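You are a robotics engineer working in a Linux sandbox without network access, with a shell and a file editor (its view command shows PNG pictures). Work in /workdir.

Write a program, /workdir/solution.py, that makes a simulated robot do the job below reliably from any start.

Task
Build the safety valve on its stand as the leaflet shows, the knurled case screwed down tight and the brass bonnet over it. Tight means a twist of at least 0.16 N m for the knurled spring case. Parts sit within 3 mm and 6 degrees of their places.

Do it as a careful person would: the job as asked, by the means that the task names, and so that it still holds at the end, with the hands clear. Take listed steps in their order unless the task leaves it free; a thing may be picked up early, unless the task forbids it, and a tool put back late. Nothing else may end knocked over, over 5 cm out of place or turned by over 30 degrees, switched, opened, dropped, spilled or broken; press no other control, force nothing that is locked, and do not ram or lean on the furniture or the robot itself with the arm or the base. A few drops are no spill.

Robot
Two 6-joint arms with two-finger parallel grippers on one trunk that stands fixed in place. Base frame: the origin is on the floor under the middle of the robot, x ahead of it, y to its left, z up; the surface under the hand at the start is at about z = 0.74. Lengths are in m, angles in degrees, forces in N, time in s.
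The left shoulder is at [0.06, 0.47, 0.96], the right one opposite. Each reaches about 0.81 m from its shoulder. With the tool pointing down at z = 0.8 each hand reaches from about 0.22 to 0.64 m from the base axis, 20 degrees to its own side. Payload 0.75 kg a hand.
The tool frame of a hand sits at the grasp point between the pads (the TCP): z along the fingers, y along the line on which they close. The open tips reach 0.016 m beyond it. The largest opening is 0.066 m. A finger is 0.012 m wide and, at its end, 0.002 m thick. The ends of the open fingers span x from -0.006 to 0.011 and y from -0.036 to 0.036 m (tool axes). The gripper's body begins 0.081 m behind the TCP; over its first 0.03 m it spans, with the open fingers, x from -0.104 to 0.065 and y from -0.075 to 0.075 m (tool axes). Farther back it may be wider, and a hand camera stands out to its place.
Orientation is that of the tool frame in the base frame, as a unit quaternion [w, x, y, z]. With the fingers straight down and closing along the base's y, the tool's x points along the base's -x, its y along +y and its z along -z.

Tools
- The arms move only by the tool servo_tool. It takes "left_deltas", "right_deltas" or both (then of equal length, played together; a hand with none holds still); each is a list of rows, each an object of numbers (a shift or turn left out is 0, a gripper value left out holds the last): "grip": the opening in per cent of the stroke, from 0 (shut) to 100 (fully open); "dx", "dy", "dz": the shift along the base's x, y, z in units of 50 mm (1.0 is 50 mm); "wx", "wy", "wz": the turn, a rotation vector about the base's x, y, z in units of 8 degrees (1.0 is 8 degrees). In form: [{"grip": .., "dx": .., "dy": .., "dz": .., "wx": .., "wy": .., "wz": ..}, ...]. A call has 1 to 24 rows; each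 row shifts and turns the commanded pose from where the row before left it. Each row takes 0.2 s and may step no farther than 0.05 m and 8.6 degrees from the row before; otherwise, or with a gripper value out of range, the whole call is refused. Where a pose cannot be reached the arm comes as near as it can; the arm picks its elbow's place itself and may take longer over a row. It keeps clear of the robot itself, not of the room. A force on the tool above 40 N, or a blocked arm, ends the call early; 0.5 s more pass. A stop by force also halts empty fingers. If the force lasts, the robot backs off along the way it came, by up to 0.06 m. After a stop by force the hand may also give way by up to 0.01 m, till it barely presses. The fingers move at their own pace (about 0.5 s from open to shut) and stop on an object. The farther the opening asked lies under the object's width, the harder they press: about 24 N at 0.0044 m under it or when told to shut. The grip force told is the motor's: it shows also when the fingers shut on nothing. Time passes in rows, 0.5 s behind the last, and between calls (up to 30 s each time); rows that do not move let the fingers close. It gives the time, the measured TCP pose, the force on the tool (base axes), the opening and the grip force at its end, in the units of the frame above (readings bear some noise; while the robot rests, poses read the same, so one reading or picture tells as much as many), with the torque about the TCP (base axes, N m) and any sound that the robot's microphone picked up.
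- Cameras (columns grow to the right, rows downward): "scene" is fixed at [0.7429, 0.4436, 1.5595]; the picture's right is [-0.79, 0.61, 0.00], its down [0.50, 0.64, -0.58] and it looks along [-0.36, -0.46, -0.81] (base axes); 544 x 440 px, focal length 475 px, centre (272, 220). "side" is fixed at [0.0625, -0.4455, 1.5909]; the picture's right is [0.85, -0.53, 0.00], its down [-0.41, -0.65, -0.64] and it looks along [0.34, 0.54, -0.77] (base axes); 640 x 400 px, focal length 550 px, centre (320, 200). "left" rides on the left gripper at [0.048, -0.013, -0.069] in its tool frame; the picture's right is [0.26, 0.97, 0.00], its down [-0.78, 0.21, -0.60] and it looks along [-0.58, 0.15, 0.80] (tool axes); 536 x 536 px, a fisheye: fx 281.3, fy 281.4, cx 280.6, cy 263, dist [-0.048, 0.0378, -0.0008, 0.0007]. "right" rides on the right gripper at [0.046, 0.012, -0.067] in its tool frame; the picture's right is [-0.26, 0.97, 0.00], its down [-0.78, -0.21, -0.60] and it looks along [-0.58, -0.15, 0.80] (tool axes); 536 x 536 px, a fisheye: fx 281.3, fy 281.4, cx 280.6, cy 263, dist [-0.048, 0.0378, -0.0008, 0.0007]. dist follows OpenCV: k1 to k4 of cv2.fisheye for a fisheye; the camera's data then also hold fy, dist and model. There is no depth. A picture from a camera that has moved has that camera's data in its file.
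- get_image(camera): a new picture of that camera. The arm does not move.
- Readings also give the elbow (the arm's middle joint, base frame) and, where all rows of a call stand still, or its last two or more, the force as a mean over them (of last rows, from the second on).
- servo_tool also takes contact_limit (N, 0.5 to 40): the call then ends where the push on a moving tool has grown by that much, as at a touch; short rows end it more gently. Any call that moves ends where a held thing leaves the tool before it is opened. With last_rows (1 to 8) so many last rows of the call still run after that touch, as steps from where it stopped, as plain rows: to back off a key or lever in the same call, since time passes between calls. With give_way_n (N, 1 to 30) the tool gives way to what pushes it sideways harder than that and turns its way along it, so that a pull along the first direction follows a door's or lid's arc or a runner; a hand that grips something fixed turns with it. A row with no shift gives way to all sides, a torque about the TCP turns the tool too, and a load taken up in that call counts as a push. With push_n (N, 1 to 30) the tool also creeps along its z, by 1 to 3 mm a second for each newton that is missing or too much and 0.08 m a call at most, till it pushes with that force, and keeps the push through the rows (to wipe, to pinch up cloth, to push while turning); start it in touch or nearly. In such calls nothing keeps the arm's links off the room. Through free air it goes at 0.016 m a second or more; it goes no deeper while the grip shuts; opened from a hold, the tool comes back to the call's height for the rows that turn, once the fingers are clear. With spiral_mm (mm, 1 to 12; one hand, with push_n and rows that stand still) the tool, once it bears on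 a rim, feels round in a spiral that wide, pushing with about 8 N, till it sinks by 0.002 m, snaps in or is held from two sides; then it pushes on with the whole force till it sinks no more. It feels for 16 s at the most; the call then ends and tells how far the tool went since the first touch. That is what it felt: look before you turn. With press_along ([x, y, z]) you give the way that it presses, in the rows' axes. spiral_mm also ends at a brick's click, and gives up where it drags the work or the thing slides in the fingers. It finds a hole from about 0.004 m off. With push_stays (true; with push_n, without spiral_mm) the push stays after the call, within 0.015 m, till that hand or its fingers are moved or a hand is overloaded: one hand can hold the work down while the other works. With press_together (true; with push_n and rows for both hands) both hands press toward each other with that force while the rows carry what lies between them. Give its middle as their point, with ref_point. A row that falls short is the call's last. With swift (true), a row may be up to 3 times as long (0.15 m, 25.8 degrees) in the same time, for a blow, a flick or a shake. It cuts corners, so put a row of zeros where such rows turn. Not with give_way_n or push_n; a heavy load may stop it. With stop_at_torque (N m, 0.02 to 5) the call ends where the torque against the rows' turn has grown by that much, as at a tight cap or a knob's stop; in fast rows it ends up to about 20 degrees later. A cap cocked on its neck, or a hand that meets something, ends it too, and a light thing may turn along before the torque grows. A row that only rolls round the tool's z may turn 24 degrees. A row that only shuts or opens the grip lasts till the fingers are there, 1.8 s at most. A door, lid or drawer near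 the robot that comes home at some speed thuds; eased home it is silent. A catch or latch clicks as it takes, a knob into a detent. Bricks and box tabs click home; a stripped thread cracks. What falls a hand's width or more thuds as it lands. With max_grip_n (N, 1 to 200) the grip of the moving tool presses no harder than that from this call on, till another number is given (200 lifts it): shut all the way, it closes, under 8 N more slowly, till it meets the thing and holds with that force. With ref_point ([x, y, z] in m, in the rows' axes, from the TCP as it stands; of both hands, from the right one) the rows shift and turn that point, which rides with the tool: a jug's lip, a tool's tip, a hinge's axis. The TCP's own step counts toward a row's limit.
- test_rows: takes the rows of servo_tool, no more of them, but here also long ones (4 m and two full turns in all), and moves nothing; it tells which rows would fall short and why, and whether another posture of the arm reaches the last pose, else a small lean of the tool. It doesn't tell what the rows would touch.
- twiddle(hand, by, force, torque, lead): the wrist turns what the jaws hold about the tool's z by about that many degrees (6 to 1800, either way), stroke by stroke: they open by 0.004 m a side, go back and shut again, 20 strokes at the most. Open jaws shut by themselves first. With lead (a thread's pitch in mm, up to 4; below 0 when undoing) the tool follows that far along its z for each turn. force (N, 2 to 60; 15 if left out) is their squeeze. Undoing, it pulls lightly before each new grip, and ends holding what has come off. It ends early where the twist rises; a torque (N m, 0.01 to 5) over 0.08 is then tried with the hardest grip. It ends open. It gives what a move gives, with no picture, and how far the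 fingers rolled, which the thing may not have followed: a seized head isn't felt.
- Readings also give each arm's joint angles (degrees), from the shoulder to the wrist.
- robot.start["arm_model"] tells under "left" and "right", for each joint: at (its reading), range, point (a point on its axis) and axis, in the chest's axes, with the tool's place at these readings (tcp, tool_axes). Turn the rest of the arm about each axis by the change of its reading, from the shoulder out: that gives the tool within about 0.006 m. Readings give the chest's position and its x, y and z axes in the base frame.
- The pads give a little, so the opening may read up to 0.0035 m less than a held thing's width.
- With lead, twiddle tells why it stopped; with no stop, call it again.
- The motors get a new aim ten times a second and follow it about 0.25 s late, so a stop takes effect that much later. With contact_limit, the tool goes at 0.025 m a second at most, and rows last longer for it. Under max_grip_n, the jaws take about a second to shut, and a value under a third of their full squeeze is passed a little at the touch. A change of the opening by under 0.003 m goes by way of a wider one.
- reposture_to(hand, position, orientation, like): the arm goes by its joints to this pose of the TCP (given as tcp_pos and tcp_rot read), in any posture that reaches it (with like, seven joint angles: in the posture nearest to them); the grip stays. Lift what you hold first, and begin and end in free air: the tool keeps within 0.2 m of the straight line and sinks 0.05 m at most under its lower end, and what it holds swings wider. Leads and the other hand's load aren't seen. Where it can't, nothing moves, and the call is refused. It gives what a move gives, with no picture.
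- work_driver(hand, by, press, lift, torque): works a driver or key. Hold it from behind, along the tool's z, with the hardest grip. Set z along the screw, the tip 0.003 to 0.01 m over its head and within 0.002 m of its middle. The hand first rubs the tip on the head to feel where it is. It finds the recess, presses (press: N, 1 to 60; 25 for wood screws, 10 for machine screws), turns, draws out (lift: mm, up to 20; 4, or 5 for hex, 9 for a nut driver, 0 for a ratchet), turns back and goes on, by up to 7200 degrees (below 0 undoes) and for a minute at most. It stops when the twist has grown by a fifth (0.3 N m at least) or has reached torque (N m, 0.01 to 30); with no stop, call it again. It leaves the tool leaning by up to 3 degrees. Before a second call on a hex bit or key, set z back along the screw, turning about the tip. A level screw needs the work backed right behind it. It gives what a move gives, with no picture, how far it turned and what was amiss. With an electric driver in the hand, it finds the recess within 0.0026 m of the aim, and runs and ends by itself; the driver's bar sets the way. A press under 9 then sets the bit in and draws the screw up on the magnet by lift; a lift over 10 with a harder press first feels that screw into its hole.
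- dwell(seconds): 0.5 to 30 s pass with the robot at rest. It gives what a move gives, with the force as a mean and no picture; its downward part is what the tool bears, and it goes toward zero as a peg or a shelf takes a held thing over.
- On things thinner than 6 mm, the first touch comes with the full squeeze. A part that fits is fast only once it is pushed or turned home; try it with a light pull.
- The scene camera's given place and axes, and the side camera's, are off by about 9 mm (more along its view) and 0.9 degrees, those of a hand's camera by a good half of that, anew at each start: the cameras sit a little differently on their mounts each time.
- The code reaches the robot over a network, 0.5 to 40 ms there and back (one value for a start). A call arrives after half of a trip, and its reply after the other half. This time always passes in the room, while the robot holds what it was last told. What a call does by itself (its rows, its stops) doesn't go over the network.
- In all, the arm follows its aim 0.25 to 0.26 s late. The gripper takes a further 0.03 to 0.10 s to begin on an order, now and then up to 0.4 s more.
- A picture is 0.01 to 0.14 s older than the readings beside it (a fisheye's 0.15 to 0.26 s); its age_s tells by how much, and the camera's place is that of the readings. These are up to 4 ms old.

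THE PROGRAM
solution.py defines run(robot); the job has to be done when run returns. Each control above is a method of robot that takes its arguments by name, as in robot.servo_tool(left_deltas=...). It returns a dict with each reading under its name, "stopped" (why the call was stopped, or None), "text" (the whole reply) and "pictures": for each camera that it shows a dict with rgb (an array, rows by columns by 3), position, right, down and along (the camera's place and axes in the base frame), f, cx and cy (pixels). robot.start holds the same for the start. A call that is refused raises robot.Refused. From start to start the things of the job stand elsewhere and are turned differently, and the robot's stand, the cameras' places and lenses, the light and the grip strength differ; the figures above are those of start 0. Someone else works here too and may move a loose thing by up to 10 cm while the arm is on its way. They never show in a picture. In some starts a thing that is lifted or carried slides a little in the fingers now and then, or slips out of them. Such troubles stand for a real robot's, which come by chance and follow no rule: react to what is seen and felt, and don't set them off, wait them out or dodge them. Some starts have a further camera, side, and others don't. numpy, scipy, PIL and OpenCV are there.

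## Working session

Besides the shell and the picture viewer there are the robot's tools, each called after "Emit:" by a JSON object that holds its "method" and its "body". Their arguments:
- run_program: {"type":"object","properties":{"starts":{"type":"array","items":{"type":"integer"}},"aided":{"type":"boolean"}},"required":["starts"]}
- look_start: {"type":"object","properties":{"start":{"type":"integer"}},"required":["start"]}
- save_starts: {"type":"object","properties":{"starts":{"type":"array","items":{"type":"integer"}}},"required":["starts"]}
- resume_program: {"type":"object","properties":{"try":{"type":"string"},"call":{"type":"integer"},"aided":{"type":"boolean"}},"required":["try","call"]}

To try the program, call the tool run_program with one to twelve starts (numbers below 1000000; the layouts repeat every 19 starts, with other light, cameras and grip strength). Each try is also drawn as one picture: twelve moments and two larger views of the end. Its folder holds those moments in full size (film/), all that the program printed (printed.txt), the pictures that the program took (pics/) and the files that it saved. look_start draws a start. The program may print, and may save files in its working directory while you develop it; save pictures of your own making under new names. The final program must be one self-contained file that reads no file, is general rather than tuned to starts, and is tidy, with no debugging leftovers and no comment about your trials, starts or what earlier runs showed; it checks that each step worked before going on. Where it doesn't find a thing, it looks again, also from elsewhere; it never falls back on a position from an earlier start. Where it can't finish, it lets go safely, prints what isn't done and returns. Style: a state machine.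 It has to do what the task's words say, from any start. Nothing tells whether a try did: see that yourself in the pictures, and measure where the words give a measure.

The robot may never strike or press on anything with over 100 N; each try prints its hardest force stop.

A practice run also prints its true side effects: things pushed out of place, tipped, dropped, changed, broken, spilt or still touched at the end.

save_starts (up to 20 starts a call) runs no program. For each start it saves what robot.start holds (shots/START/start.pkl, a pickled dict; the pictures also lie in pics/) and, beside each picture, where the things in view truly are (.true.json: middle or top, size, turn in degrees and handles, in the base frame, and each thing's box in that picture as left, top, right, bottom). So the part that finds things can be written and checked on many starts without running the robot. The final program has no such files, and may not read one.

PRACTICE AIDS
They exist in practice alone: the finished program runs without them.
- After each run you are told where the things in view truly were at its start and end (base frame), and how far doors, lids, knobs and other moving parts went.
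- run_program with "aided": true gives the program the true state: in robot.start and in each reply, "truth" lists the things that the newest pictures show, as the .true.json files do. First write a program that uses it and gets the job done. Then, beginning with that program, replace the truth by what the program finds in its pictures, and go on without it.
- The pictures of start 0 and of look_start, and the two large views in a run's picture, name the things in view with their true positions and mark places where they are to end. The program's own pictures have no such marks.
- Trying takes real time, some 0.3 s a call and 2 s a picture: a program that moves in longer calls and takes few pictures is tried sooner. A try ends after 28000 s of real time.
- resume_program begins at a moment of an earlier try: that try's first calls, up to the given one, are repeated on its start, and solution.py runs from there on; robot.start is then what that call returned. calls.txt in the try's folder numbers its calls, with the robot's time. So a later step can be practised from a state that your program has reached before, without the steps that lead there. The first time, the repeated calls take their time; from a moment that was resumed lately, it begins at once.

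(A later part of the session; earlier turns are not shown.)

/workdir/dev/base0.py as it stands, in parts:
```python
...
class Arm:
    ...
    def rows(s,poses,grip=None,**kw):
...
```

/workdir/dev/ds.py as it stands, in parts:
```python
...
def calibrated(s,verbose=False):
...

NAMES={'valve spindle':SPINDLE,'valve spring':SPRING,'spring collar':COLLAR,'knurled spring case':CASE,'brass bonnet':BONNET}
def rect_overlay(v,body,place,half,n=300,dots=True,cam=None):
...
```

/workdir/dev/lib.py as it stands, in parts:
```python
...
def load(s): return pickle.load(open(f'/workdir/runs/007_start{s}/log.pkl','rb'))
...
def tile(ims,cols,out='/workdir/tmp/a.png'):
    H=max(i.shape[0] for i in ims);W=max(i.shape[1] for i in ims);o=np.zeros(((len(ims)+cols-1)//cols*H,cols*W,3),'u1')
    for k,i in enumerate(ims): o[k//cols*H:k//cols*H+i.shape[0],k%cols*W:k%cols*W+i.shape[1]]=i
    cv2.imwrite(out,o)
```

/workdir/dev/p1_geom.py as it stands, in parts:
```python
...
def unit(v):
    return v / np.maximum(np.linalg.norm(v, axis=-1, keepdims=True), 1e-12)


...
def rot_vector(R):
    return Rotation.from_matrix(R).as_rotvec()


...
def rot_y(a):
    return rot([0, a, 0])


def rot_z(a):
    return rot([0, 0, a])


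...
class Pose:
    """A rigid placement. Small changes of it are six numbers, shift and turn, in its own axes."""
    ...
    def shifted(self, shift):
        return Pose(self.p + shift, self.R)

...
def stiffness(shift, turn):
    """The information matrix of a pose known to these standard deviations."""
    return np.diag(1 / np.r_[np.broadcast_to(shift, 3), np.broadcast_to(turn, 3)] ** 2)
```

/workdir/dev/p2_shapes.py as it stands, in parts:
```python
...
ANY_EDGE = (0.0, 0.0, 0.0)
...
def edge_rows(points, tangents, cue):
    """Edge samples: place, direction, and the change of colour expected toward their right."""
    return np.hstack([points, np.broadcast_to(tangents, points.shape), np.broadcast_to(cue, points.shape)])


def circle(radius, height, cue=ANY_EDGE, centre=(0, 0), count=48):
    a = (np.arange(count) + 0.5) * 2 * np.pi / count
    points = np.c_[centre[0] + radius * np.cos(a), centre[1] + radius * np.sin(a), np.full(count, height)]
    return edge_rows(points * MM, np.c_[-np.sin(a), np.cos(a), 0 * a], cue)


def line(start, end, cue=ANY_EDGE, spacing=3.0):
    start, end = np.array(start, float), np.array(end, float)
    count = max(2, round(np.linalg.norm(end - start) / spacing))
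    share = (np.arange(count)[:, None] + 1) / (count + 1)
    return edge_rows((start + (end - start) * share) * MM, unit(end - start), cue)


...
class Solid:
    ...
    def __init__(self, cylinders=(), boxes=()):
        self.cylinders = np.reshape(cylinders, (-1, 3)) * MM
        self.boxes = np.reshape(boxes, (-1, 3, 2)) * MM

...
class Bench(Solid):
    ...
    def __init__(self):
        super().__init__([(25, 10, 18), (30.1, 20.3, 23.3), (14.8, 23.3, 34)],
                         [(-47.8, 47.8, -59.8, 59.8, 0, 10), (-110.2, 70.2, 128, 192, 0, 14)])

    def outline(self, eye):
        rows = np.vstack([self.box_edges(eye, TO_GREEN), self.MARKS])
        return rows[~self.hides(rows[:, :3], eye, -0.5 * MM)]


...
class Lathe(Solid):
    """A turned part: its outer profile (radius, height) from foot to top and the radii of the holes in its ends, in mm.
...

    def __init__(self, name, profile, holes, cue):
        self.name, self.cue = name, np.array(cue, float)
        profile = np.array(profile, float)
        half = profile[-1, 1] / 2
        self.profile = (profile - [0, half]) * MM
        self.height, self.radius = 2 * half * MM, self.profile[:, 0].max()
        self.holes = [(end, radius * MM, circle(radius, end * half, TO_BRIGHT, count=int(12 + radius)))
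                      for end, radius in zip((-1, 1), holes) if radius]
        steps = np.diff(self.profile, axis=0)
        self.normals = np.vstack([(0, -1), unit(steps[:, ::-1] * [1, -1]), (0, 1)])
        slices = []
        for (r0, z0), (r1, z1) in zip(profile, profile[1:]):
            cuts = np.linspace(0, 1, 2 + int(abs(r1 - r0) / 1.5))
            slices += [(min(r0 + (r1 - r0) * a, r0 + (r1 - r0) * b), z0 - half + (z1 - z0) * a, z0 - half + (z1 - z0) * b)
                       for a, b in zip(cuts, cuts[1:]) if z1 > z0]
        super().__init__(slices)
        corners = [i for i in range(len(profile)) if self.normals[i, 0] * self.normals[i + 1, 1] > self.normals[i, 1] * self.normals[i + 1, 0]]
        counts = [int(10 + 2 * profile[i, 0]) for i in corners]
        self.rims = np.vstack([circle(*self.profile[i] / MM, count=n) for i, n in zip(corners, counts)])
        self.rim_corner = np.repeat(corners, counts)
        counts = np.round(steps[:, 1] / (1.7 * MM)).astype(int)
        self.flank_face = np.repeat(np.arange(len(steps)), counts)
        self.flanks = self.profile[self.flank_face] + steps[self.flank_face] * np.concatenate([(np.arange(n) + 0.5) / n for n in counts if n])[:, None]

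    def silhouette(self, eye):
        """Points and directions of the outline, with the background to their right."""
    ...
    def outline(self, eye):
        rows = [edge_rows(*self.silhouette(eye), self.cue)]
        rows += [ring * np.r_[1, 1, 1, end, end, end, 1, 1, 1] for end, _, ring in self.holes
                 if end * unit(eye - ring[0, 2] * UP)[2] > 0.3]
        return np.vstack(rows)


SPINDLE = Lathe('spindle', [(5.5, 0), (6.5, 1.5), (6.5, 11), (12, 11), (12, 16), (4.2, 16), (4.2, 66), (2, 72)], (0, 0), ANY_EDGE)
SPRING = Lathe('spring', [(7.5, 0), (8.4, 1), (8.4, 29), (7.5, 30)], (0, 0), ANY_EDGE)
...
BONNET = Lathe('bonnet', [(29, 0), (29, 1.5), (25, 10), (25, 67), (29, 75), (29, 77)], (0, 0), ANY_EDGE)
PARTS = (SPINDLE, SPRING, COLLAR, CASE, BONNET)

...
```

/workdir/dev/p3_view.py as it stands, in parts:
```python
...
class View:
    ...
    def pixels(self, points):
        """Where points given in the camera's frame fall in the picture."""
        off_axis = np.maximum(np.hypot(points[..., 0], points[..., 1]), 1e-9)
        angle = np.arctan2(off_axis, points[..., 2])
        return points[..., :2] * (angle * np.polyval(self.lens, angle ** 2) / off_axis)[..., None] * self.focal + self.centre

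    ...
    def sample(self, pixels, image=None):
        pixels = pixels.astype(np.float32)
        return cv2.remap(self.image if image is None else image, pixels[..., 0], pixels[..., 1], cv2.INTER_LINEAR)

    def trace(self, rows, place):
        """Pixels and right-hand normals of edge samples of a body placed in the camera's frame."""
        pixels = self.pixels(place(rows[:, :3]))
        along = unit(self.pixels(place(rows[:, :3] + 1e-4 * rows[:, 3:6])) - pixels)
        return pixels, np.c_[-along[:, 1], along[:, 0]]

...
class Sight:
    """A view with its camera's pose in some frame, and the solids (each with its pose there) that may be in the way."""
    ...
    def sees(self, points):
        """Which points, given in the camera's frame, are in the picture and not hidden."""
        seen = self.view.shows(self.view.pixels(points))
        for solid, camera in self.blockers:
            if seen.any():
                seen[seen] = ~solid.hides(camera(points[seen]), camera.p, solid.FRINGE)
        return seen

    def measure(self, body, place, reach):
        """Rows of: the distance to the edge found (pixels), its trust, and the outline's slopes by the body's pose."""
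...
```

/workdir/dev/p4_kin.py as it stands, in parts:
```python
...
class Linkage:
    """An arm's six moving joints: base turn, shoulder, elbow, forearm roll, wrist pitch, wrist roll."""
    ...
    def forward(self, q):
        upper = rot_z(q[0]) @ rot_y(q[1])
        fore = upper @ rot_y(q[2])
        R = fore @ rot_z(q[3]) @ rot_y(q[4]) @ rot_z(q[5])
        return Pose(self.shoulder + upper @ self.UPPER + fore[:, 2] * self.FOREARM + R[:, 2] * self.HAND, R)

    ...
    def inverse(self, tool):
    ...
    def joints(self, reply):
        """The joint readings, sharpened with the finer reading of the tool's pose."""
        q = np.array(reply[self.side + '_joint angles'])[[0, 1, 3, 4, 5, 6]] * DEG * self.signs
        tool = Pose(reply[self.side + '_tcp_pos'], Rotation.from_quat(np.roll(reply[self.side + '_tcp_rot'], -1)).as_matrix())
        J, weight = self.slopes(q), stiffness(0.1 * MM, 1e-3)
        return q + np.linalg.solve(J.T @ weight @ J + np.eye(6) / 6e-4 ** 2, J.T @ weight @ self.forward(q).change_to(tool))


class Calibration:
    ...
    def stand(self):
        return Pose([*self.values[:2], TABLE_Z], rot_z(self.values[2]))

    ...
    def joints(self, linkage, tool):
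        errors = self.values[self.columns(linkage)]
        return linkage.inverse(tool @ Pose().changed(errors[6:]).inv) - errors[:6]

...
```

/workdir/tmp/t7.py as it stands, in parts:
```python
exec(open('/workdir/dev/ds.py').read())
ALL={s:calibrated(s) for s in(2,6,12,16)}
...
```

View /workdir/tmp/a.png

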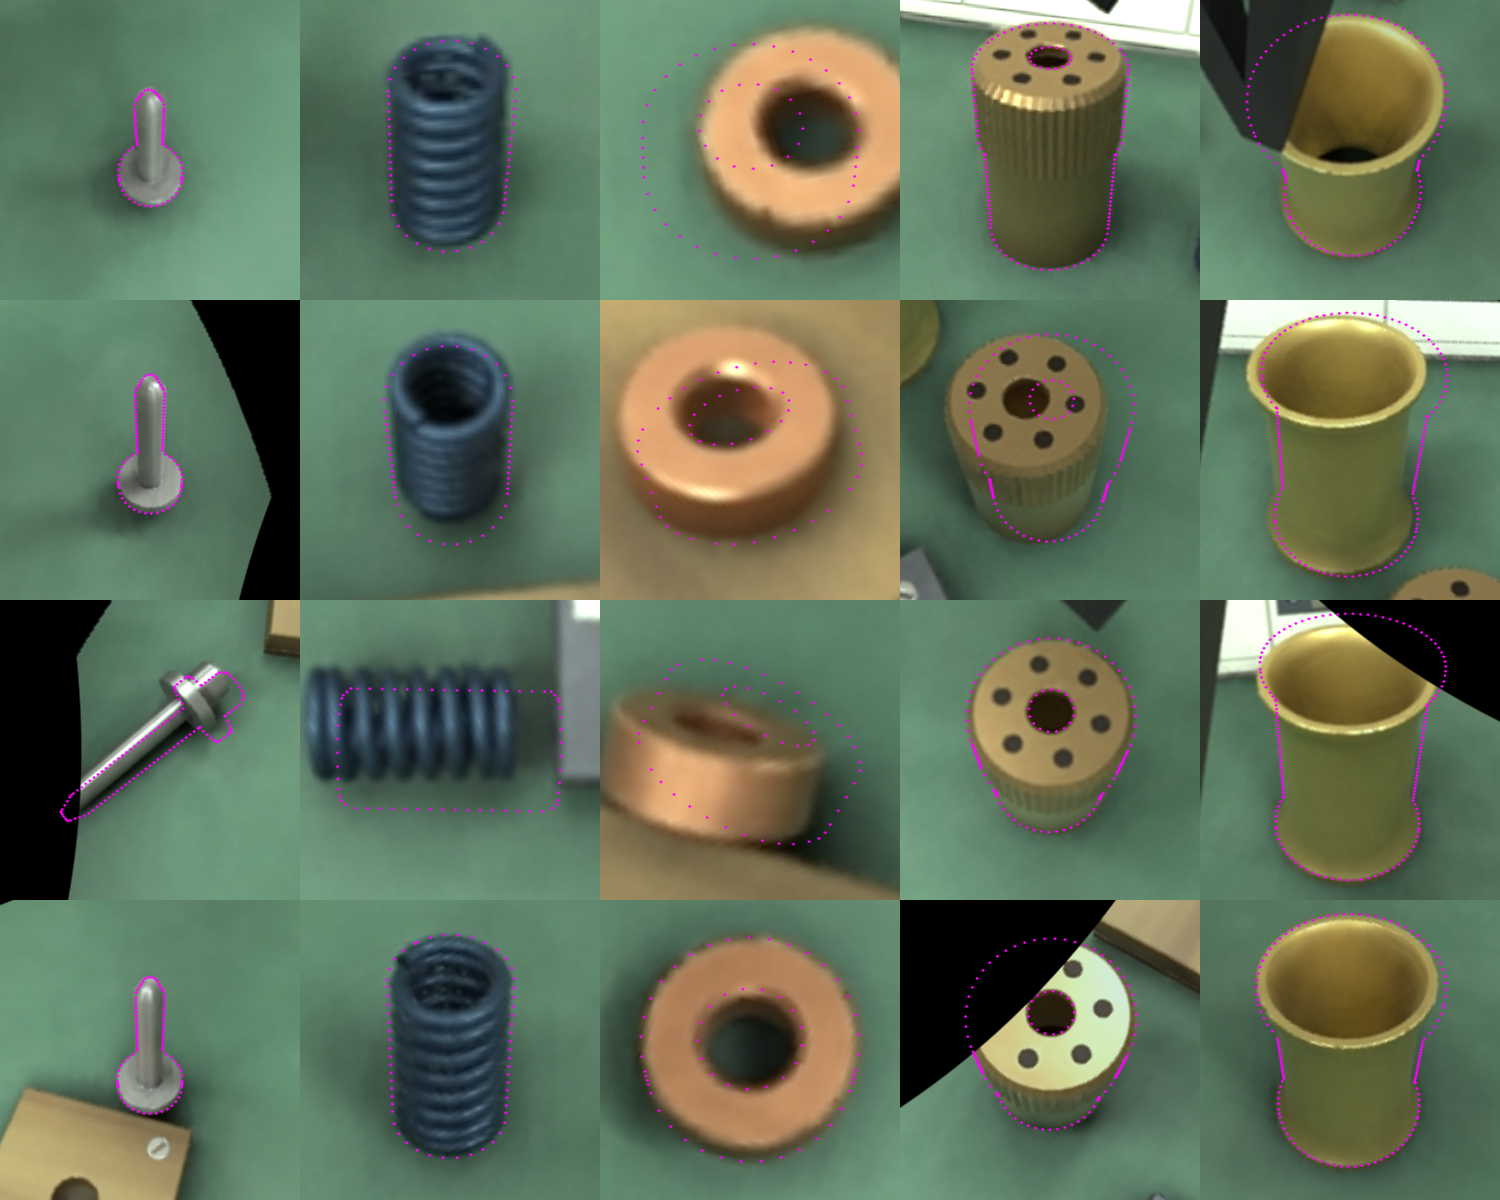

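```bash
cd /workdir; cat > tmp/t8.py <<'E'
exec(open('/workdir/dev/ds.py').read())
ALL={s:calibrated(s) for s in(2,6,12,16)}
OUT=[];COL={p.name:[] for p in PARTS};COL.update(table=[],plate=[],rack=[],flange=[])
for s,(C,VV) in ALL.items():
  va=[v for h in VV for v in VV[h][:12]];shift=None
  for name in ['knurled spring case']+[n for n in NAMES if 'case' not in n]:
    part=NAMES[name]
    t=[t for v in va for t in v.truth if t['name']==name][-1];c=np.array(t['centre'])
    vs=[v for v in va if np.linalg.norm(v.camera.p-c)<.3]
    S=[Sight(v,v.camera,[(v.fingers,v.tool)]) for v in vs]
    best=None
    for d in ([shift] if shift is not None else [np.r_[i,j,0]*MM for i in(-4,0,4) for j in(-4,0,4)]):
     for R in ([np.eye(3)] if t['tilt']<5 else [rot_z(a*DEG)@rot_y(t['tilt']*DEG) for a in range(0,360,15)]):
        f=Fit(part,S,Pose(c+d,R),stiffness(.005,.2 if t['tilt']>5 else .01),(6,4,3,2,2))
        if best is None or f.support>best.support: best=f
    f=best
    if shift is None: shift=f.place.p-c
    print(name,s,len(S),t['tilt'],f.count,round(f.support,2),(f.place.p-c)*1e3,f.place.axis,(f.place.p[2]-.74)*1e3)
    OUT.append((s,part.name,f.place.p,f.place.R,t['tilt']))
    for si in S:
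        pl=si.to_camera@f.place;rows=edge_rows(*part.silhouette(pl.inv.p),ANY_EDGE);rows=rows[si.sees(pl(rows[:,:3]))]
        if len(rows)<10: continue
        px,n=si.view.trace(rows,pl);k=281/np.linalg.norm(pl.p)*MM
        COL[part.name].append(si.view.sample(px[:,None]-n[:,None]*k*np.array([1.5,2.5,3.5])[:,None]).reshape(-1,3))
  rng=np.random.default_rng(0)
  for v in va:
    si=Sight(v,v.camera,[(v.fingers,v.tool)])
    for k,P in dict(table=np.c_[rng.uniform(-120,120,200),rng.uniform(70,120,200),np.zeros(200)],plate=np.c_[rng.uniform(-30,45,60),rng.choice([-1,1],60)*rng.uniform(38,44,60),np.full(60,10)],rack=np.c_[rng.uniform(-100,60,100),rng.uniform(132,150,100),np.full(100,14)],flange=circle(23,23)[:,:3]/MM).items():
        P=si.to_camera(C.stand(P*MM));P=P[si.sees(P)]
        if len(P): COL[k].append(v.sample(v.pixels(P)[None])[0])
pickle.dump(OUT,open('tmp/parts.pkl','wb'));COL={k:np.vstack(v) for k,v in COL.items()};pickle.dump(COL,open('tmp/col.pkl','wb'))
ims=[]
for mode in(0,1):
 for k,c in COL.items():
    im=np.full((300,300,3),255,'u1');l=np.log(c+.03);u=l[:,0]-l[:,1];w=l[:,2]-l[:,1];L=l.mean(1)
    for a,b,cc in zip(u,w if mode==0 else (L+1.2)*.6,c): cv2.circle(im,(int(150+a*170),int(150-b*(130))),1,tuple(float(x) for x in cc[::-1]*200),-1)
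    for g in(-.5,0,.5): cv2.line(im,(int(150+g*170),0),(int(150+g*170),299),(200,200,200));cv2.line(im,(0,int(150-g*130)),(299,int(150-g*130)),(200,200,200))
    cv2.putText(im,k,(2,14),0,.5,(0,0,0));ims.append(im)
 ims.append(ims[-1]*0)
tile(ims,5)
E
python3 tmp/t8.py
```

```text
knurled spring case 2 19 0 2471 0.87 [ 1.48 -3.62  0.64] [ 0.01 -0.    1.  ] 30.64351730969561
valve spindle 2 22 0 1266 0.8 [ 1.03 -2.46  0.34] [ 0. -0.  1.] 36.34368496365092
valve spring 2 19 0 1074 0.8 [ 1.28 -3.39 -0.  ] [-0.03  0.    1.  ] 14.997917515990222
spring collar 2 4 0 96 0.85 [ 4.09 -2.93  0.28] [-0.  0.  1.] 4.282557882722804
brass bonnet 2 19 0 1677 0.67 [ 0.61 -4.41 -0.19] [-0.03 -0.    1.  ] 37.80794854328639
knurled spring case 6 14 0 875 0.86 [2.53 5.06 0.13] [ 0.01 -0.    1.  ] 30.13473100076225
valve spindle 6 20 0 550 0.83 [1.4  2.86 0.7 ] [0. 0. 1.] 36.69964574858064
valve spring 6 19 0 810 0.87 [-1.5   3.78 -0.64] [-0.   -0.02  1.  ] 14.362260439337305
spring collar 6 21 0 1016 0.83 [-1.12  4.71  0.31] [ 0. -0.  1.] 18.308611891917238
brass bonnet 6 8 0 730 0.66 [2.31 4.92 3.74] [ 0.01 -0.02  1.  ] 41.73770156140255
knurled spring case 12 20 0 1523 0.83 [-3.43  3.56  0.14] [ 0.   -0.01  1.  ] 30.14351081464861
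valve spindle 12 19 98 934 0.72 [-5.18  1.78 -2.14] [-0.64 -0.75 -0.17] 6.8586636771516
valve spring 12 23 90 975 0.64 [-2.65  3.27  0.07] [1.   0.05 0.06] 8.069573701018795
spring collar 12 9 47 174 0.9 [-4.54  3.36 -0.44] [ 0.74 -0.    0.67] 10.556836948271474
brass bonnet 12 8 0 590 0.67 [-2.14  2.03  0.34] [-0.02 -0.01  1.  ] 38.33526140731425
knurled spring case 16 23 0 1729 0.79 [ 0.74 -0.2  -0.24] [-0.    0.02  1.  ] 29.755584009925396
valve spindle 16 13 0 504 0.81 [ 1.38 -1.01  0.28] [ 0. -0.  1.] 36.28087297893023
valve spring 16 20 0 1137 0.87 [ 0.38 -1.16 -0.19] [-0.02  0.01  1.  ] 14.812692334665755
spring collar 16 20 0 904 0.85 [ 0.64 -1.05  0.2 ] [-0.  0.  1.] 4.202045611690575
brass bonnet 16 5 0 339 0.72 [-0.43 -2.75  3.18] [ 0.   -0.02  1.  ] 41.179696506889464
```

View /workdir/tmp/a.png

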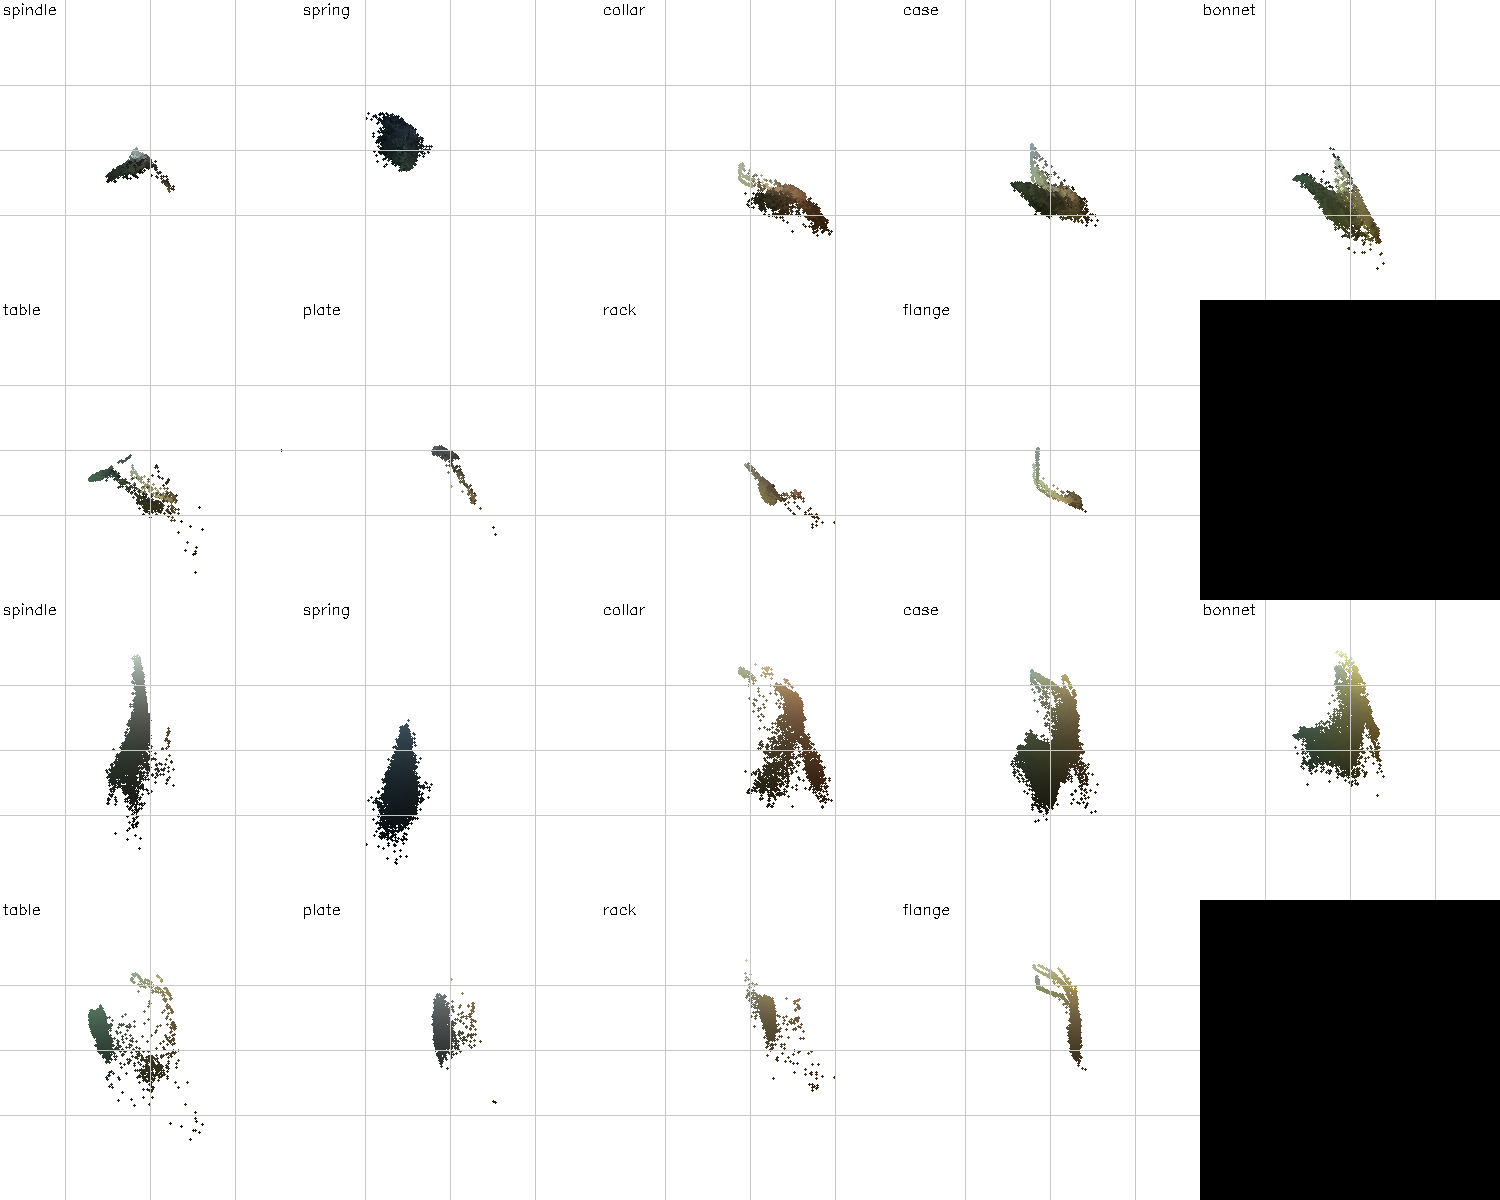

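```bash
cd /workdir; cat > tmp/t9.py <<'E'
exec(open('/workdir/dev/ds.py').read())
ALL={s:calibrated(s) for s in(2,6,12,16)}
OUT=pickle.load(open('tmp/parts.pkl','rb'))
def prof(name,x):
    if name=='spindle': return [(x[0]-1,0),(x[0],1.5),(x[0],x[1]),(x[2],x[1]),(x[2],x[3]),(x[4],x[3]),(x[4],x[5]),(x[6],72)],(0,0)
    if name=='spring': return [(x[0]-x[1],0),(x[0],x[1]),(x[0],x[2]-x[1]),(x[0]-x[1],x[2])],(0,0)
    if name=='collar': return [(x[0]-.7,0),(x[0],.7),(x[0],x[1]-.7),(x[0]-.7,x[1])],(x[2],x[2])
    if name=='case': return [(x[0],0),(x[0],x[1]),(x[2],x[1]+1.5),(x[2],x[3]),(x[4],x[5])],(15.5,x[6])
    if name=='bonnet': return [(x[0],0),(x[0],1),(x[1],x[2]),(x[3],x[4]),(x[5],x[6]-1),(x[5],x[6])],(0,0)
X=dict(spindle=[6.5,11,12,16,4.2,66,2],spring=[8.3,1,30],collar=[11.4,9,5.5],case=[18.5,35,20,59,18,61,5.3],bonnet=[28.5,24,9,24,68,27.5,77])
from scipy.spatial import cKDTree
ims=[]
for name,x in X.items():
    x=np.array(x,float);x0=x.copy();items=[]
    for s,n,p,R,tilt in OUT:
        if n!=name: continue
        C,VV=ALL[s];vs=[v for h in VV for v in VV[h][:12] if np.linalg.norm(v.camera.p-p)<.27]
        floor=.754 if (s,n)==(6,'collar') else .74
        items.append([[Sight(v,v.camera,[(v.fingers,v.tool)]) for v in vs],Pose(p,R if tilt>5 else np.eye(3)),tilt,floor])
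    for reach in(4,3,3,2,2,2,2):
        part=Lathe(name,*prof(name,x),ANY_EDGE);Ps=[Lathe(name,*prof(name,x+.02*e),ANY_EDGE) for e in np.eye(len(x))]
        H=np.eye(len(x))*2;g=2*(x0-x);sup=[]
        for it in items:
            S,pl,tilt,floor=it
            if tilt<5: pl=Pose([*pl.p[:2],floor+part.height/2])
            f=Fit(part,S,pl,stiffness(np.r_[.005,.005,1e-5],1e-4) if tilt<5 else stiffness(.005,.1),(reach,reach));it[1]=f.place;sup.append(f.support)
            for si in S:
                P=si.to_camera@f.place;rows=part.outline(P.inv.p);rows=rows[si.sees(P(rows[:,:3]))]
                if len(rows)<20: continue
                m=si.measure(part,f.place,reach);px,n=si.view.trace(rows,P);J=[]
                for q in Ps:
                    r2=q.outline(P.inv.p)[:,:3]+[0,0,(q.height-part.height)/2];dd,ii=cKDTree(r2).query(rows[:,:3])
                    j=((si.view.pixels(P(r2[ii]))-px)*n).sum(1)/.02;J.append(np.where(dd<1e-4,j,0))
                J=np.array(J).T;o=m[:,0];w=m[:,1]/(1+(o/(reach/3))**2)**2;Jp=m[:,2:4] if tilt<5 else m[:,2:7]
                K=np.linalg.solve(Jp.T*w@Jp+np.eye(Jp.shape[1])*(1e7 if tilt<5 else 1e3),Jp.T*w);Jr=J-Jp@(K@J);orr=o-Jp@(K@o);H+=Jr.T*w@Jr;g+=Jr.T@(w*orr)
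        x+=np.linalg.solve(H,g)
    print(name,x,np.sqrt(np.diag(np.linalg.inv(H))),np.array(sup))
    for S,pl,tilt,floor in items:
        c=pl.p;vs=[si.view for si in S if si.sees(si.to_camera(c[None]))[0]];v=min(vs,key=lambda v:np.linalg.norm(v.camera.p-c)+.1*(unit(v.camera.p-c)@pl.axis))
        ims.append(rect_overlay(v,part,pl,max(part.height,2*part.radius)*.6))
tile([ims[i*4+j] for j in range(4) for i in range(5)],5)
E
python3 tmp/t9.py
```

```text
spindle [ 6.89 11.76 11.8  16.62  4.49 66.36  2.34] [0.11 0.18 0.04 0.17 0.03 0.33 0.11] [0.84 0.89 0.73 0.81]
spring [ 8.08  1.44 30.13] [0.02 0.12 0.18] [0.89 0.92 0.74 0.94]
collar [11.18  9.47  5.52] [0.04 0.13 0.05] [0.86 0.82 0.86 0.86]
case [19.15 35.54 19.84 57.95 18.33 61.02  5.45] [0.03 0.38 0.03 0.19 0.07 0.08 0.04] [0.93 0.91 0.89 0.85]
bonnet [29.05 24.22  9.14 23.75 67.31 27.93 76.54] [0.06 0.1  0.7  0.1  0.5  0.06 0.1 ] [0.83 0.81 0.82 0.84]
```

View /workdir/tmp/a.png

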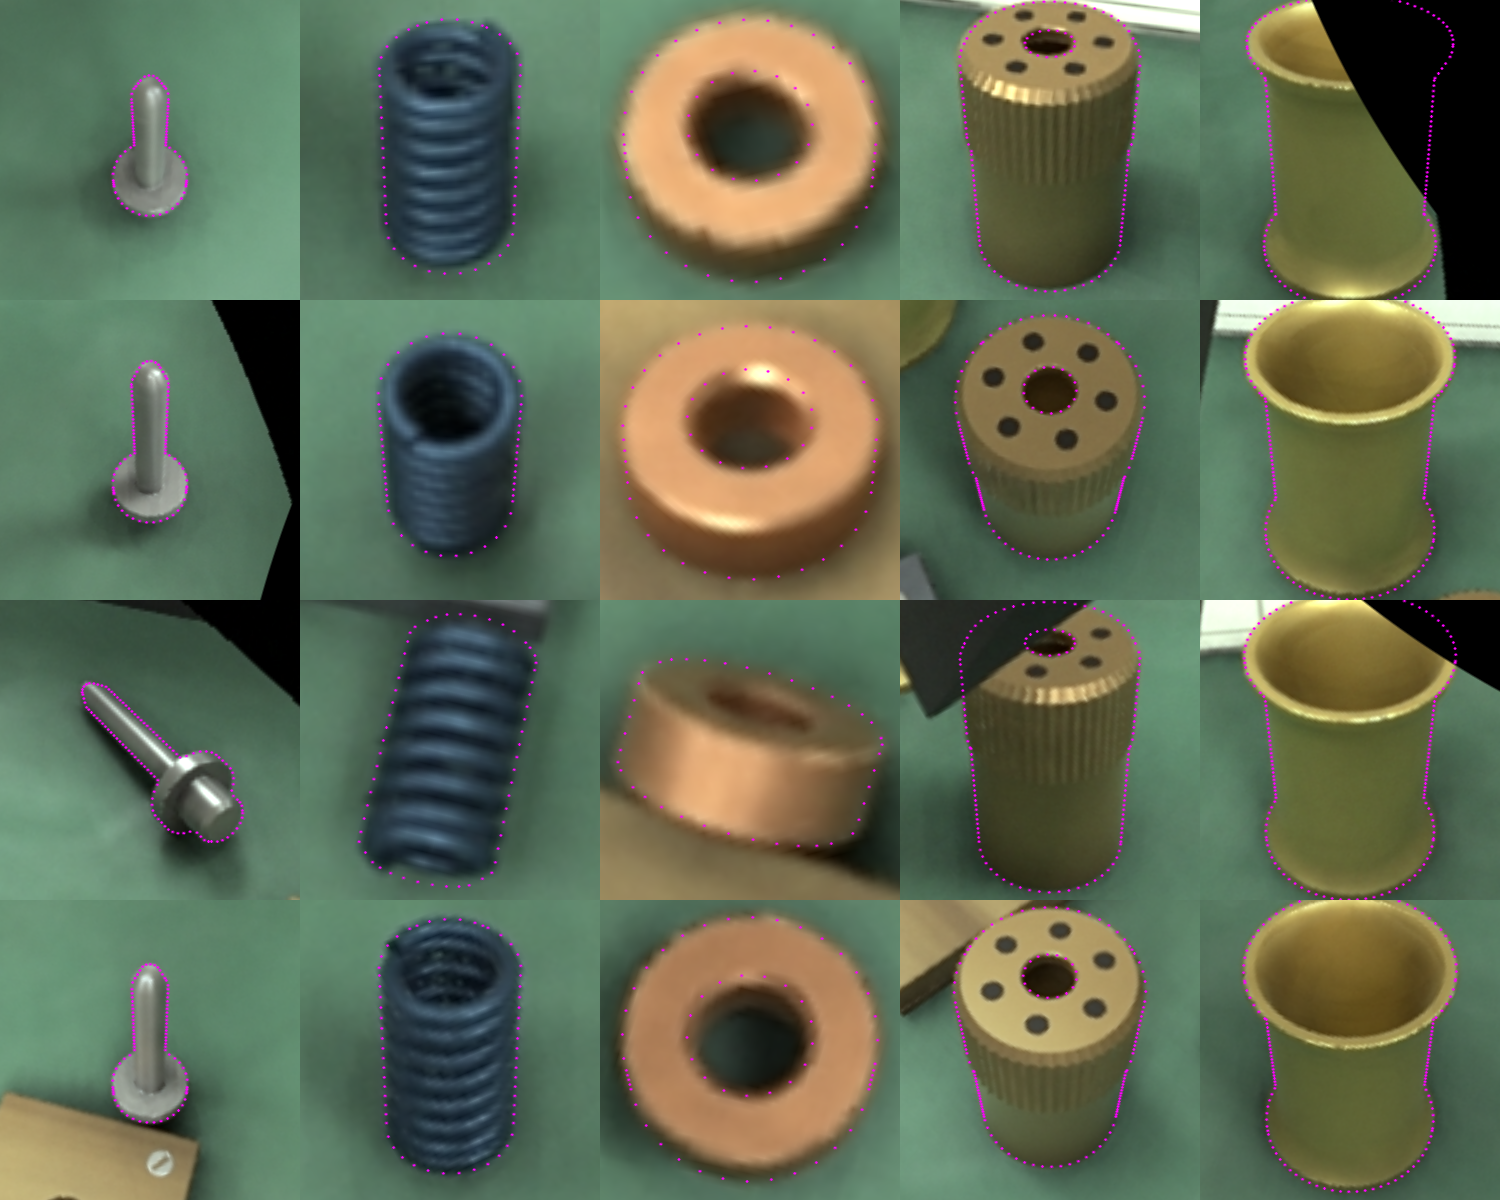

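```bash
cd /workdir
python3 - <<'E'
s=open('dev/p2_shapes.py').read()
a=s.index('SPINDLE = Lathe');b=s.index('PARTS = (')
s=s[:a]+'''SPINDLE = Lathe('spindle', [(5.9, 0), (6.9, 1.5), (6.9, 11.8), (11.8, 11.8), (11.8, 16.6), (4.5, 16.6), (4.5, 66.3), (2.3, 72)],
                (0, 0), (-0.06, -0.08, 0.09, 0.09))
SPRING = Lathe('spring', [(6.7, 0), (8.1, 1.4), (8.1, 28.6), (6.7, 30)], (0, 0), (-0.28, 0.1, 0.13, 0.14))
COLLAR = Lathe('collar', [(10.6, 0), (11.3, 0.7), (11.3, 8.5), (10.6, 9.2)], (5.5, 5.5), (0.32, -0.35, 0.15, 0.2))
CASE = Lathe('spring case', [(19.1, 0), (19.1, 35.5), (19.9, 37), (19.9, 58), (18.3, 61)], (15.5, 5.45), (0.08, -0.38, 0.17, 0.14))
BONNET = Lathe('bonnet', [(29, 0), (29, 1), (24.1, 9.1), (23.9, 67.3), (28, 75.6), (28, 76.6)], (0, 0), (0.0, -0.54, 0.17, 0.19))
'''+s[b:]
s=s.replace("def __init__(self, name, profile, holes, cue):\n        self.name, self.cue = name, np.array(cue, float)","def __init__(self, name, profile, holes, colour):\n        self.name, self.colour = name, colour").replace("edge_rows(*self.silhouette(eye), self.cue)","edge_rows(*self.silhouette(eye), ANY_EDGE)")
open('dev/p2_shapes.py','w').write(s)
E
ls runs/005_start0 runs/006_start0; head -c 5000 runs/005_start0/printed.txt; echo; echo ======; head -c 6000 runs/006_start0/printed.txt
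```

```text
runs/005_start0:
calls.txt
film
film.png
pics
printed.txt
solution.py

runs/006_start0:
L.npy
calls.txt
film
film.png
pics
printed.txt
solution.py
2 [ 0.29  0.42 -0.89  0.24  0.51  0.56] [-4.  -0.8 -0.9] 3.8
step 0.25 1
2.25 [ 0.15  0.13 -0.68  0.43  0.23  0.  ] [-4.2  0.4 -1.1] 4.5
2.5 [ 0.54  0.18 -0.65 -0.2   0.05  0.25] [-4.1  0.  -1.4] 5.3
2.75 [ 0.23  0.26 -0.69  0.37  0.31  0.21] [-4.1 -0.5 -0.5] 6.0
3.0 [ 0.43  0.51 -1.06  0.28  0.42  0.32] [-5.3 -0.2 -0.5] 6.8
3.25 [ 0.28  0.38 -0.95  0.25  0.22  0.38] [-5.3  0.2 -0.8] 7.5
3.5 [ 0.32  0.75 -1.25  0.44  0.53  0.46] [-5.5 -0.6 -0. ] 8.2
3.75 [ 0.29  0.62 -1.18  0.52  0.43  0.46] [-5.4 -0.1 -0.6] 9.0
4.0 [ 0.43  0.73 -1.17  0.21  0.22  0.12] [-5.5 -0.1 -0. ] 9.7
4.25 [ 0.15  0.65 -1.01  0.62  0.36 -0.  ] [-4.9 -0.4  1. ] 10.5
step 0.25 6
4.5 [ 0.2   0.56 -0.98  0.32  0.25  0.16] [-4.5  0.3  0.1] 12.2
4.75 [ 0.18  0.4  -0.84  0.42  0.13  0.12] [-4.4  0.2 -0.4] 13.9
5.0 [ 0.08  0.44 -0.75  0.34  0.06 -0.03] [-3.2  0.8 -0.1] 15.9
5.25 [ 0.22  0.53 -0.78  0.39  0.14  0.1 ] [-4.1 -0.4  0.6] 17.6
5.5 [ 0.02  0.59 -0.84  0.62 -0.05 -0.14] [-4.2  1.   1.1] 19.4
5.75 [ 0.12  0.69 -1.01  0.42 -0.13 -0.  ] [-4.9  1.4  0.9] 21.1
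6.0 [ 0.05  1.12 -1.48  0.74  0.36 -0.03] [-5.2  0.6  1.4] 22.9
6.25 [ 0.05  0.99 -1.41  0.55  0.11  0.18] [-5.6  1.5  1.2] 24.6
6.5 [ 0.08  0.81 -1.05  0.62 -0.19  0.08] [-5.2  1.3  1.7] 26.3
step 0.05 1
6.55 [ 0.16  0.73 -1.08  0.5  -0.12  0.07] [-5.1  1.3  1. ] 27.1
6.6 [ 0.2   0.78 -1.11  0.55 -0.06  0.04] [-5.3  0.9  1.2] 27.8
6.65 [ 0.26  0.83 -1.14  0.09  0.12 -0.03] [-4.3  1.3  1.6] 28.6
6.7 [ 0.28  0.87 -1.18  0.12 -0.06  0.01] [-4.9  1.7  1.7] 29.3
6.75 [ 0.32  0.91 -1.23  0.16 -0.    0.06] [-5.2  1.2  1.8] 30.0
6.8 [ 0.27  0.97 -1.26  0.18  0.06  0.01] [-4.8  1.5  2.1] 30.8
6.85 [ 0.32  1.01 -1.3   0.23  0.11  0.06] [-5.1  1.   2.3] 31.5
6.9 [ 0.05  0.97 -1.26  0.53  0.18 -0.14] [-4.7  1.1  2. ] 32.2
6.95 [ 0.13  0.81 -1.3   0.54  0.07 -0.08] [-5.7  1.3  0.6] 33.0
step 0.05 4
7.0 [-0.06  0.99 -1.45  0.81  0.25 -0.18] [-5.4  1.   0.6] 34.3
7.05 [ 0.12  0.73 -1.21  0.51  0.15 -0.15] [-4.8  1.3  0.5] 35.7
7.1 [ 0.11  0.76 -1.21  0.54  0.19 -0.19] [-4.7  1.3  0.6] 37.0
7.15 [ 0.14  0.81 -1.24  0.18 -0.11 -0.15] [-4.7  2.7  1.1] 38.4
7.2 [ 0.05  0.87 -1.26  0.39 -0.04 -0.15] [-4.9  2.1  1.3] 39.7
7.25 [ 0.09  0.91 -1.29  0.43  0.04 -0.2 ] [-5.   1.6  1.4] 41.0
7.3 [ 0.12  0.96 -1.19  0.47 -0.05 -0.16] [-5.1  1.2  2.3] 42.4
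7.35 [ 0.08  0.99 -1.17  0.51 -0.02 -0.18] [-4.8  1.3  2.6] 43.7
7.4 [ 0.18  0.63 -0.94  0.06 -0.33 -0.12] [-4.7  2.4  1.6] 45.1
still
7.4 [ 0.17  0.62 -0.92  0.08 -0.28 -0.12] [-4.4  2.2  1.5] 45.9
7.4 [ 0.17  0.62 -0.91  0.06 -0.27 -0.12] [-4.3  2.2  1.6] 46.6
7.4 [ 0.17  0.62 -0.89  0.06 -0.25 -0.12] [-4.2  2.1  1.6] 47.4
7.4 [ 0.17  0.59 -0.87  0.06 -0.24 -0.12] [-4.1  2.   1.3] 48.1
7.4 [ 0.17  0.58 -0.86  0.06 -0.24 -0.12] [-4.   2.   1.3] 48.9
single 0
0.3 [-0.13  0.57 -0.85  0.05 -0.17 -0.12] [-2.2  3.8  1.3] 49.8
0.6 [-0.5   0.6  -0.86  0.16 -0.15 -0.14] [-0.6  5.7  1.3] 50.7
0.9 [-0.48  0.4  -0.62  0.11 -0.22 -0.12] [-0.1  5.5  1.4] 51.7
1.2 [-0.47  0.51 -0.74  0.12 -0.07 -0.13] [0.1 5.3 1.2] 52.6
1.5 [-0.48  0.45 -0.65  0.16 -0.29 -0.11] [-0.5  5.4  1.4] 53.5
1.8 [-0.47  0.35 -0.55  0.09 -0.46 -0.09] [-0.4  6.   1.5] 54.5
2.1 [-0.56  0.63 -0.83  0.2  -0.25 -0.14] [-0.1  6.   1.4] 55.4
2.4 [-0.54  0.57 -0.75  0.17 -0.22 -0.11] [0.1 5.7 1.4] 56.4
2.7 [-0.44  0.64 -0.81  0.19 -0.23 -0.16] [-0.6  5.   1.4] 57.3
3.0 [-0.43  0.32 -0.48  0.17 -0.31 -0.1 ] [-0.3  4.8  1.2] 58.2
single 1
0.3 [-0.44  0.01 -0.4   0.15 -0.74 -0.14] [-1.2  6.  -0.8] 59.2
0.6 [-0.43 -0.29 -0.37  0.13 -0.71 -0.14] [-1.3  6.1 -3.3] 60.1
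0.9 [-0.42 -0.56 -0.34  0.26 -0.25 -0.14] [-0.8  4.7 -5.6] 61.1
1.2 [-0.41 -0.85 -0.34  0.17 -0.52 -0.13] [-1.6  5.7 -8. ] 62.0
1.5 [-0.37 -0.78 -0.64  0.16 -0.46 -0.13] [-2.2  6.1 -9.7] 63.0
1.8 [-0.37 -0.83 -0.61  0.28 -0.35 -0.21] [ -2.1   5.5 -10.1] 63.9
2.1 [-0.48 -0.58 -0.72  0.3  -0.13 -0.27] [-1.3  5.2 -9.2] 64.8
2.4 [-0.32 -0.62 -0.46  0.2  -0.03 -0.2 ] [-0.9  4.2 -7. ] 65.8
2.7 [-0.32 -0.91 -0.45  0.19 -0.55 -0.21] [-2.4  5.7 -9.1] 66.7
3.0 [-0.38 -0.57 -0.63  0.4  -0.3  -0.34] [-2.1  4.8 -7.9] 67.8
single 2
0.3 [-0.37 -0.41 -0.46  0.34  0.01 -0.33] [-0.5  3.2 -6.2] 68.7
0.6 [-0.37 -0.36 -0.38  0.3  -0.06 -0.36] [-0.3  3.3 -5.3] 69.6
0.9 [-0.38 -0.36 -0.27  0.34 -0.38 -0.34] [-0.8  3.6 -4.6] 70.6
1.2 [-0.37 -0.35 -0.45  0.3   0.02 -0.34] [-0.5  3.3 -5.4] 71.5
1.5 [-0.36 -0.34 -0.24  0.24 -0.51 -0.35] [-1.   3.9 -4. ] 72.5
1.8 [-0.35 -0.35 -0.15  0.27 -0.25 -0.37] [-0.1  2.9 -3.9] 73.4
2.1 [-0.37 -0.34 -0.26  0.33 -0.3  -0.34] [-0.8  3.4 -4.2] 74.3
2.4 [-0.37 -0.33 -0.53  0.31  0.11 -0.36] [-0.6  3.4 -5.5] 75.3
2.7 [-0.36 -0.32 -0.2   0.33 -0.31 -0.33] [-0.6  3.1 -3.7] 76.2
3.0 [-0.34 -0.31 -0.29  0.31 -0.26 -0.35] [-0.8  3.1 -4. ] 77.2

======
```

```bash
cd /workdir; cat > dev/build.sh <<'E'
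#!/bin/sh
# usage: dev/build.sh [extra files appended after the modules]
cd /workdir; cat dev/p[0-9]*.py "$@" > solution.py; python3 -m py_compile solution.py; rm -rf __pycache__; wc -l solution.py
E
chmod +x dev/build.sh
cat > dev/x1.py <<'E'

np.set_printoptions(precision=2,suppress=True,linewidth=170)
DOWN=np.diag([-1.,1,-1])
class Arm:
    PLAY=np.array([.35,.75,.35,.12,.15,.3])*DEG
    SAG=np.array([0,0,-.6,0,0,0])*DEG
    def __init__(s,robot,side):
        s.robot,s.side,s.L=robot,side,Linkage(side);s.take(robot.start);s.cmd=s.L.forward(s.q);s.aim=s.q.copy();s.way=np.zeros(6);s.bias=np.zeros(6)
    def take(s,r): s.r=r;s.q=s.L.joints(r)
    def send(s,path,grip=None,**kw):
        rows=[]
        for q in path:
            s.way=np.clip(s.way+(q-s.aim)/(.1*DEG),-1,1);s.aim=q
            P=s.L.forward(q+s.way*s.PLAY+s.SAG+s.bias)
            n=int(max(1,np.ceil(np.linalg.norm(P.p-s.cmd.p)/.045),np.ceil(np.linalg.norm(rot_vector(P.R@s.cmd.R.T))/(8*DEG))))
            row=dict(zip(('dx','dy','dz','wx','wy','wz'),map(float,np.r_[(P.p-s.cmd.p)/.05,rot_vector(P.R@s.cmd.R.T)/(8*DEG)]/n)));s.cmd=P
            if grip is not None: row['grip']=grip
            rows+=[row]*n
        for i in range(0,len(rows),24): s.take(s.robot.servo_tool(**{s.side+'_deltas':rows[i:i+24]},**kw))
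    def line(s,a,b,n): return [a+(b-a)*t for t in np.arange(1,n+1)/n]
    def go(s,P,**kw):
        q=s.L.inverse(P);s.send(s.line(s.aim,q,int(np.abs(q-s.aim).max()/(4*DEG))+1),**kw)
    def pose(s,x,y,z,yaw=0,pitch=0):
        az=np.arctan2(y-s.L.shoulder[1],x-s.L.shoulder[0]);return Pose([x,y,z],rot_z(az+yaw*DEG)@rot_y(-pitch*DEG)@DOWN)
    def err(s,P): return (s.L.forward(s.q).p-P.p)*1e3
def run(robot):
    A={h:Arm(robot,h) for h in('left','right')}
    for h,a in A.items(): a.go(a.pose(.33,.33 if h=='left' else -.33,1.0))
    a=A['right']
    for n,(x,y) in zip((3,6,3,6),((.4,-.15),(.4,-.15),(.4,-.02),(.4,-.02))):
        P=a.pose(x,y,.89);q=a.L.inverse(P);up=a.L.inverse(P.shifted([0,0,.02]))-q
        off=np.where(np.abs(up)>.4*DEG,up,np.array([1.2,1,1,1.2,1.2,1.5])*DEG);off=np.sign(off)*np.maximum(np.abs(off),1.2*DEG)
        a.go(a.L.forward(q+off));print('target',n,x,y,off/DEG)
        for it in range(6):
            a.send(a.line(a.aim,q+off,2)+[q+off]+a.line(q+off,q,n))
            print('  ',a.err(P),(a.q-q)/DEG,a.bias/DEG,a.r['right_wrist_force'])
            if it<2: a.bias+=(q-a.q)*(1,.5)[it]
        for k in range(1,6):
            Q=P.shifted([0,0,-.003*k]);a.send([a.L.inverse(Q)]);print('   step',a.err(Q),(a.q-a.aim)/DEG)
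        for k in range(1,4):
            Q=P.shifted([0,0,-.015-.008*k]);a.send(a.line(a.aim,a.L.inverse(Q),2));print('   long',a.err(Q),(a.q-a.aim)/DEG)
    for lim in(2,4,8):
        a.go(a.pose(.42,-.3,.80),grip=20);P=a.pose(.42,-.3,.775);a.go(P);print('over',a.err(P),a.r['right_wrist_force'],a.r['t'])
        Q=a.pose(.42,-.3,.735);a.send(a.line(a.aim,a.L.inverse(Q),10),contact_limit=lim);print(a.r['text'])
        print('lim',lim,a.err(Q),a.r['right_tcp_pos'],a.r['right_wrist_force'],a.r['t'])
        a.take(robot.servo_tool(right_deltas=[{'dz':0}]*3));print(' zero',a.r['right_tcp_pos'],a.r['right_wrist_force'])
        q0=a.q.copy();a.cmd=a.L.forward(a.q);a.aim=a.q.copy()
        a.go(a.pose(.42,-.3,.80));a.go(P);print('  again',a.err(P),(a.q-a.aim)/DEG)
        a.cmd=a.L.forward(a.L.inverse(a.cmd)+a.q-a.aim)
    a.go(a.pose(.42,-.3,.85))
E
dev/build.sh dev/x1.py
```

```text
591 solution.py
```

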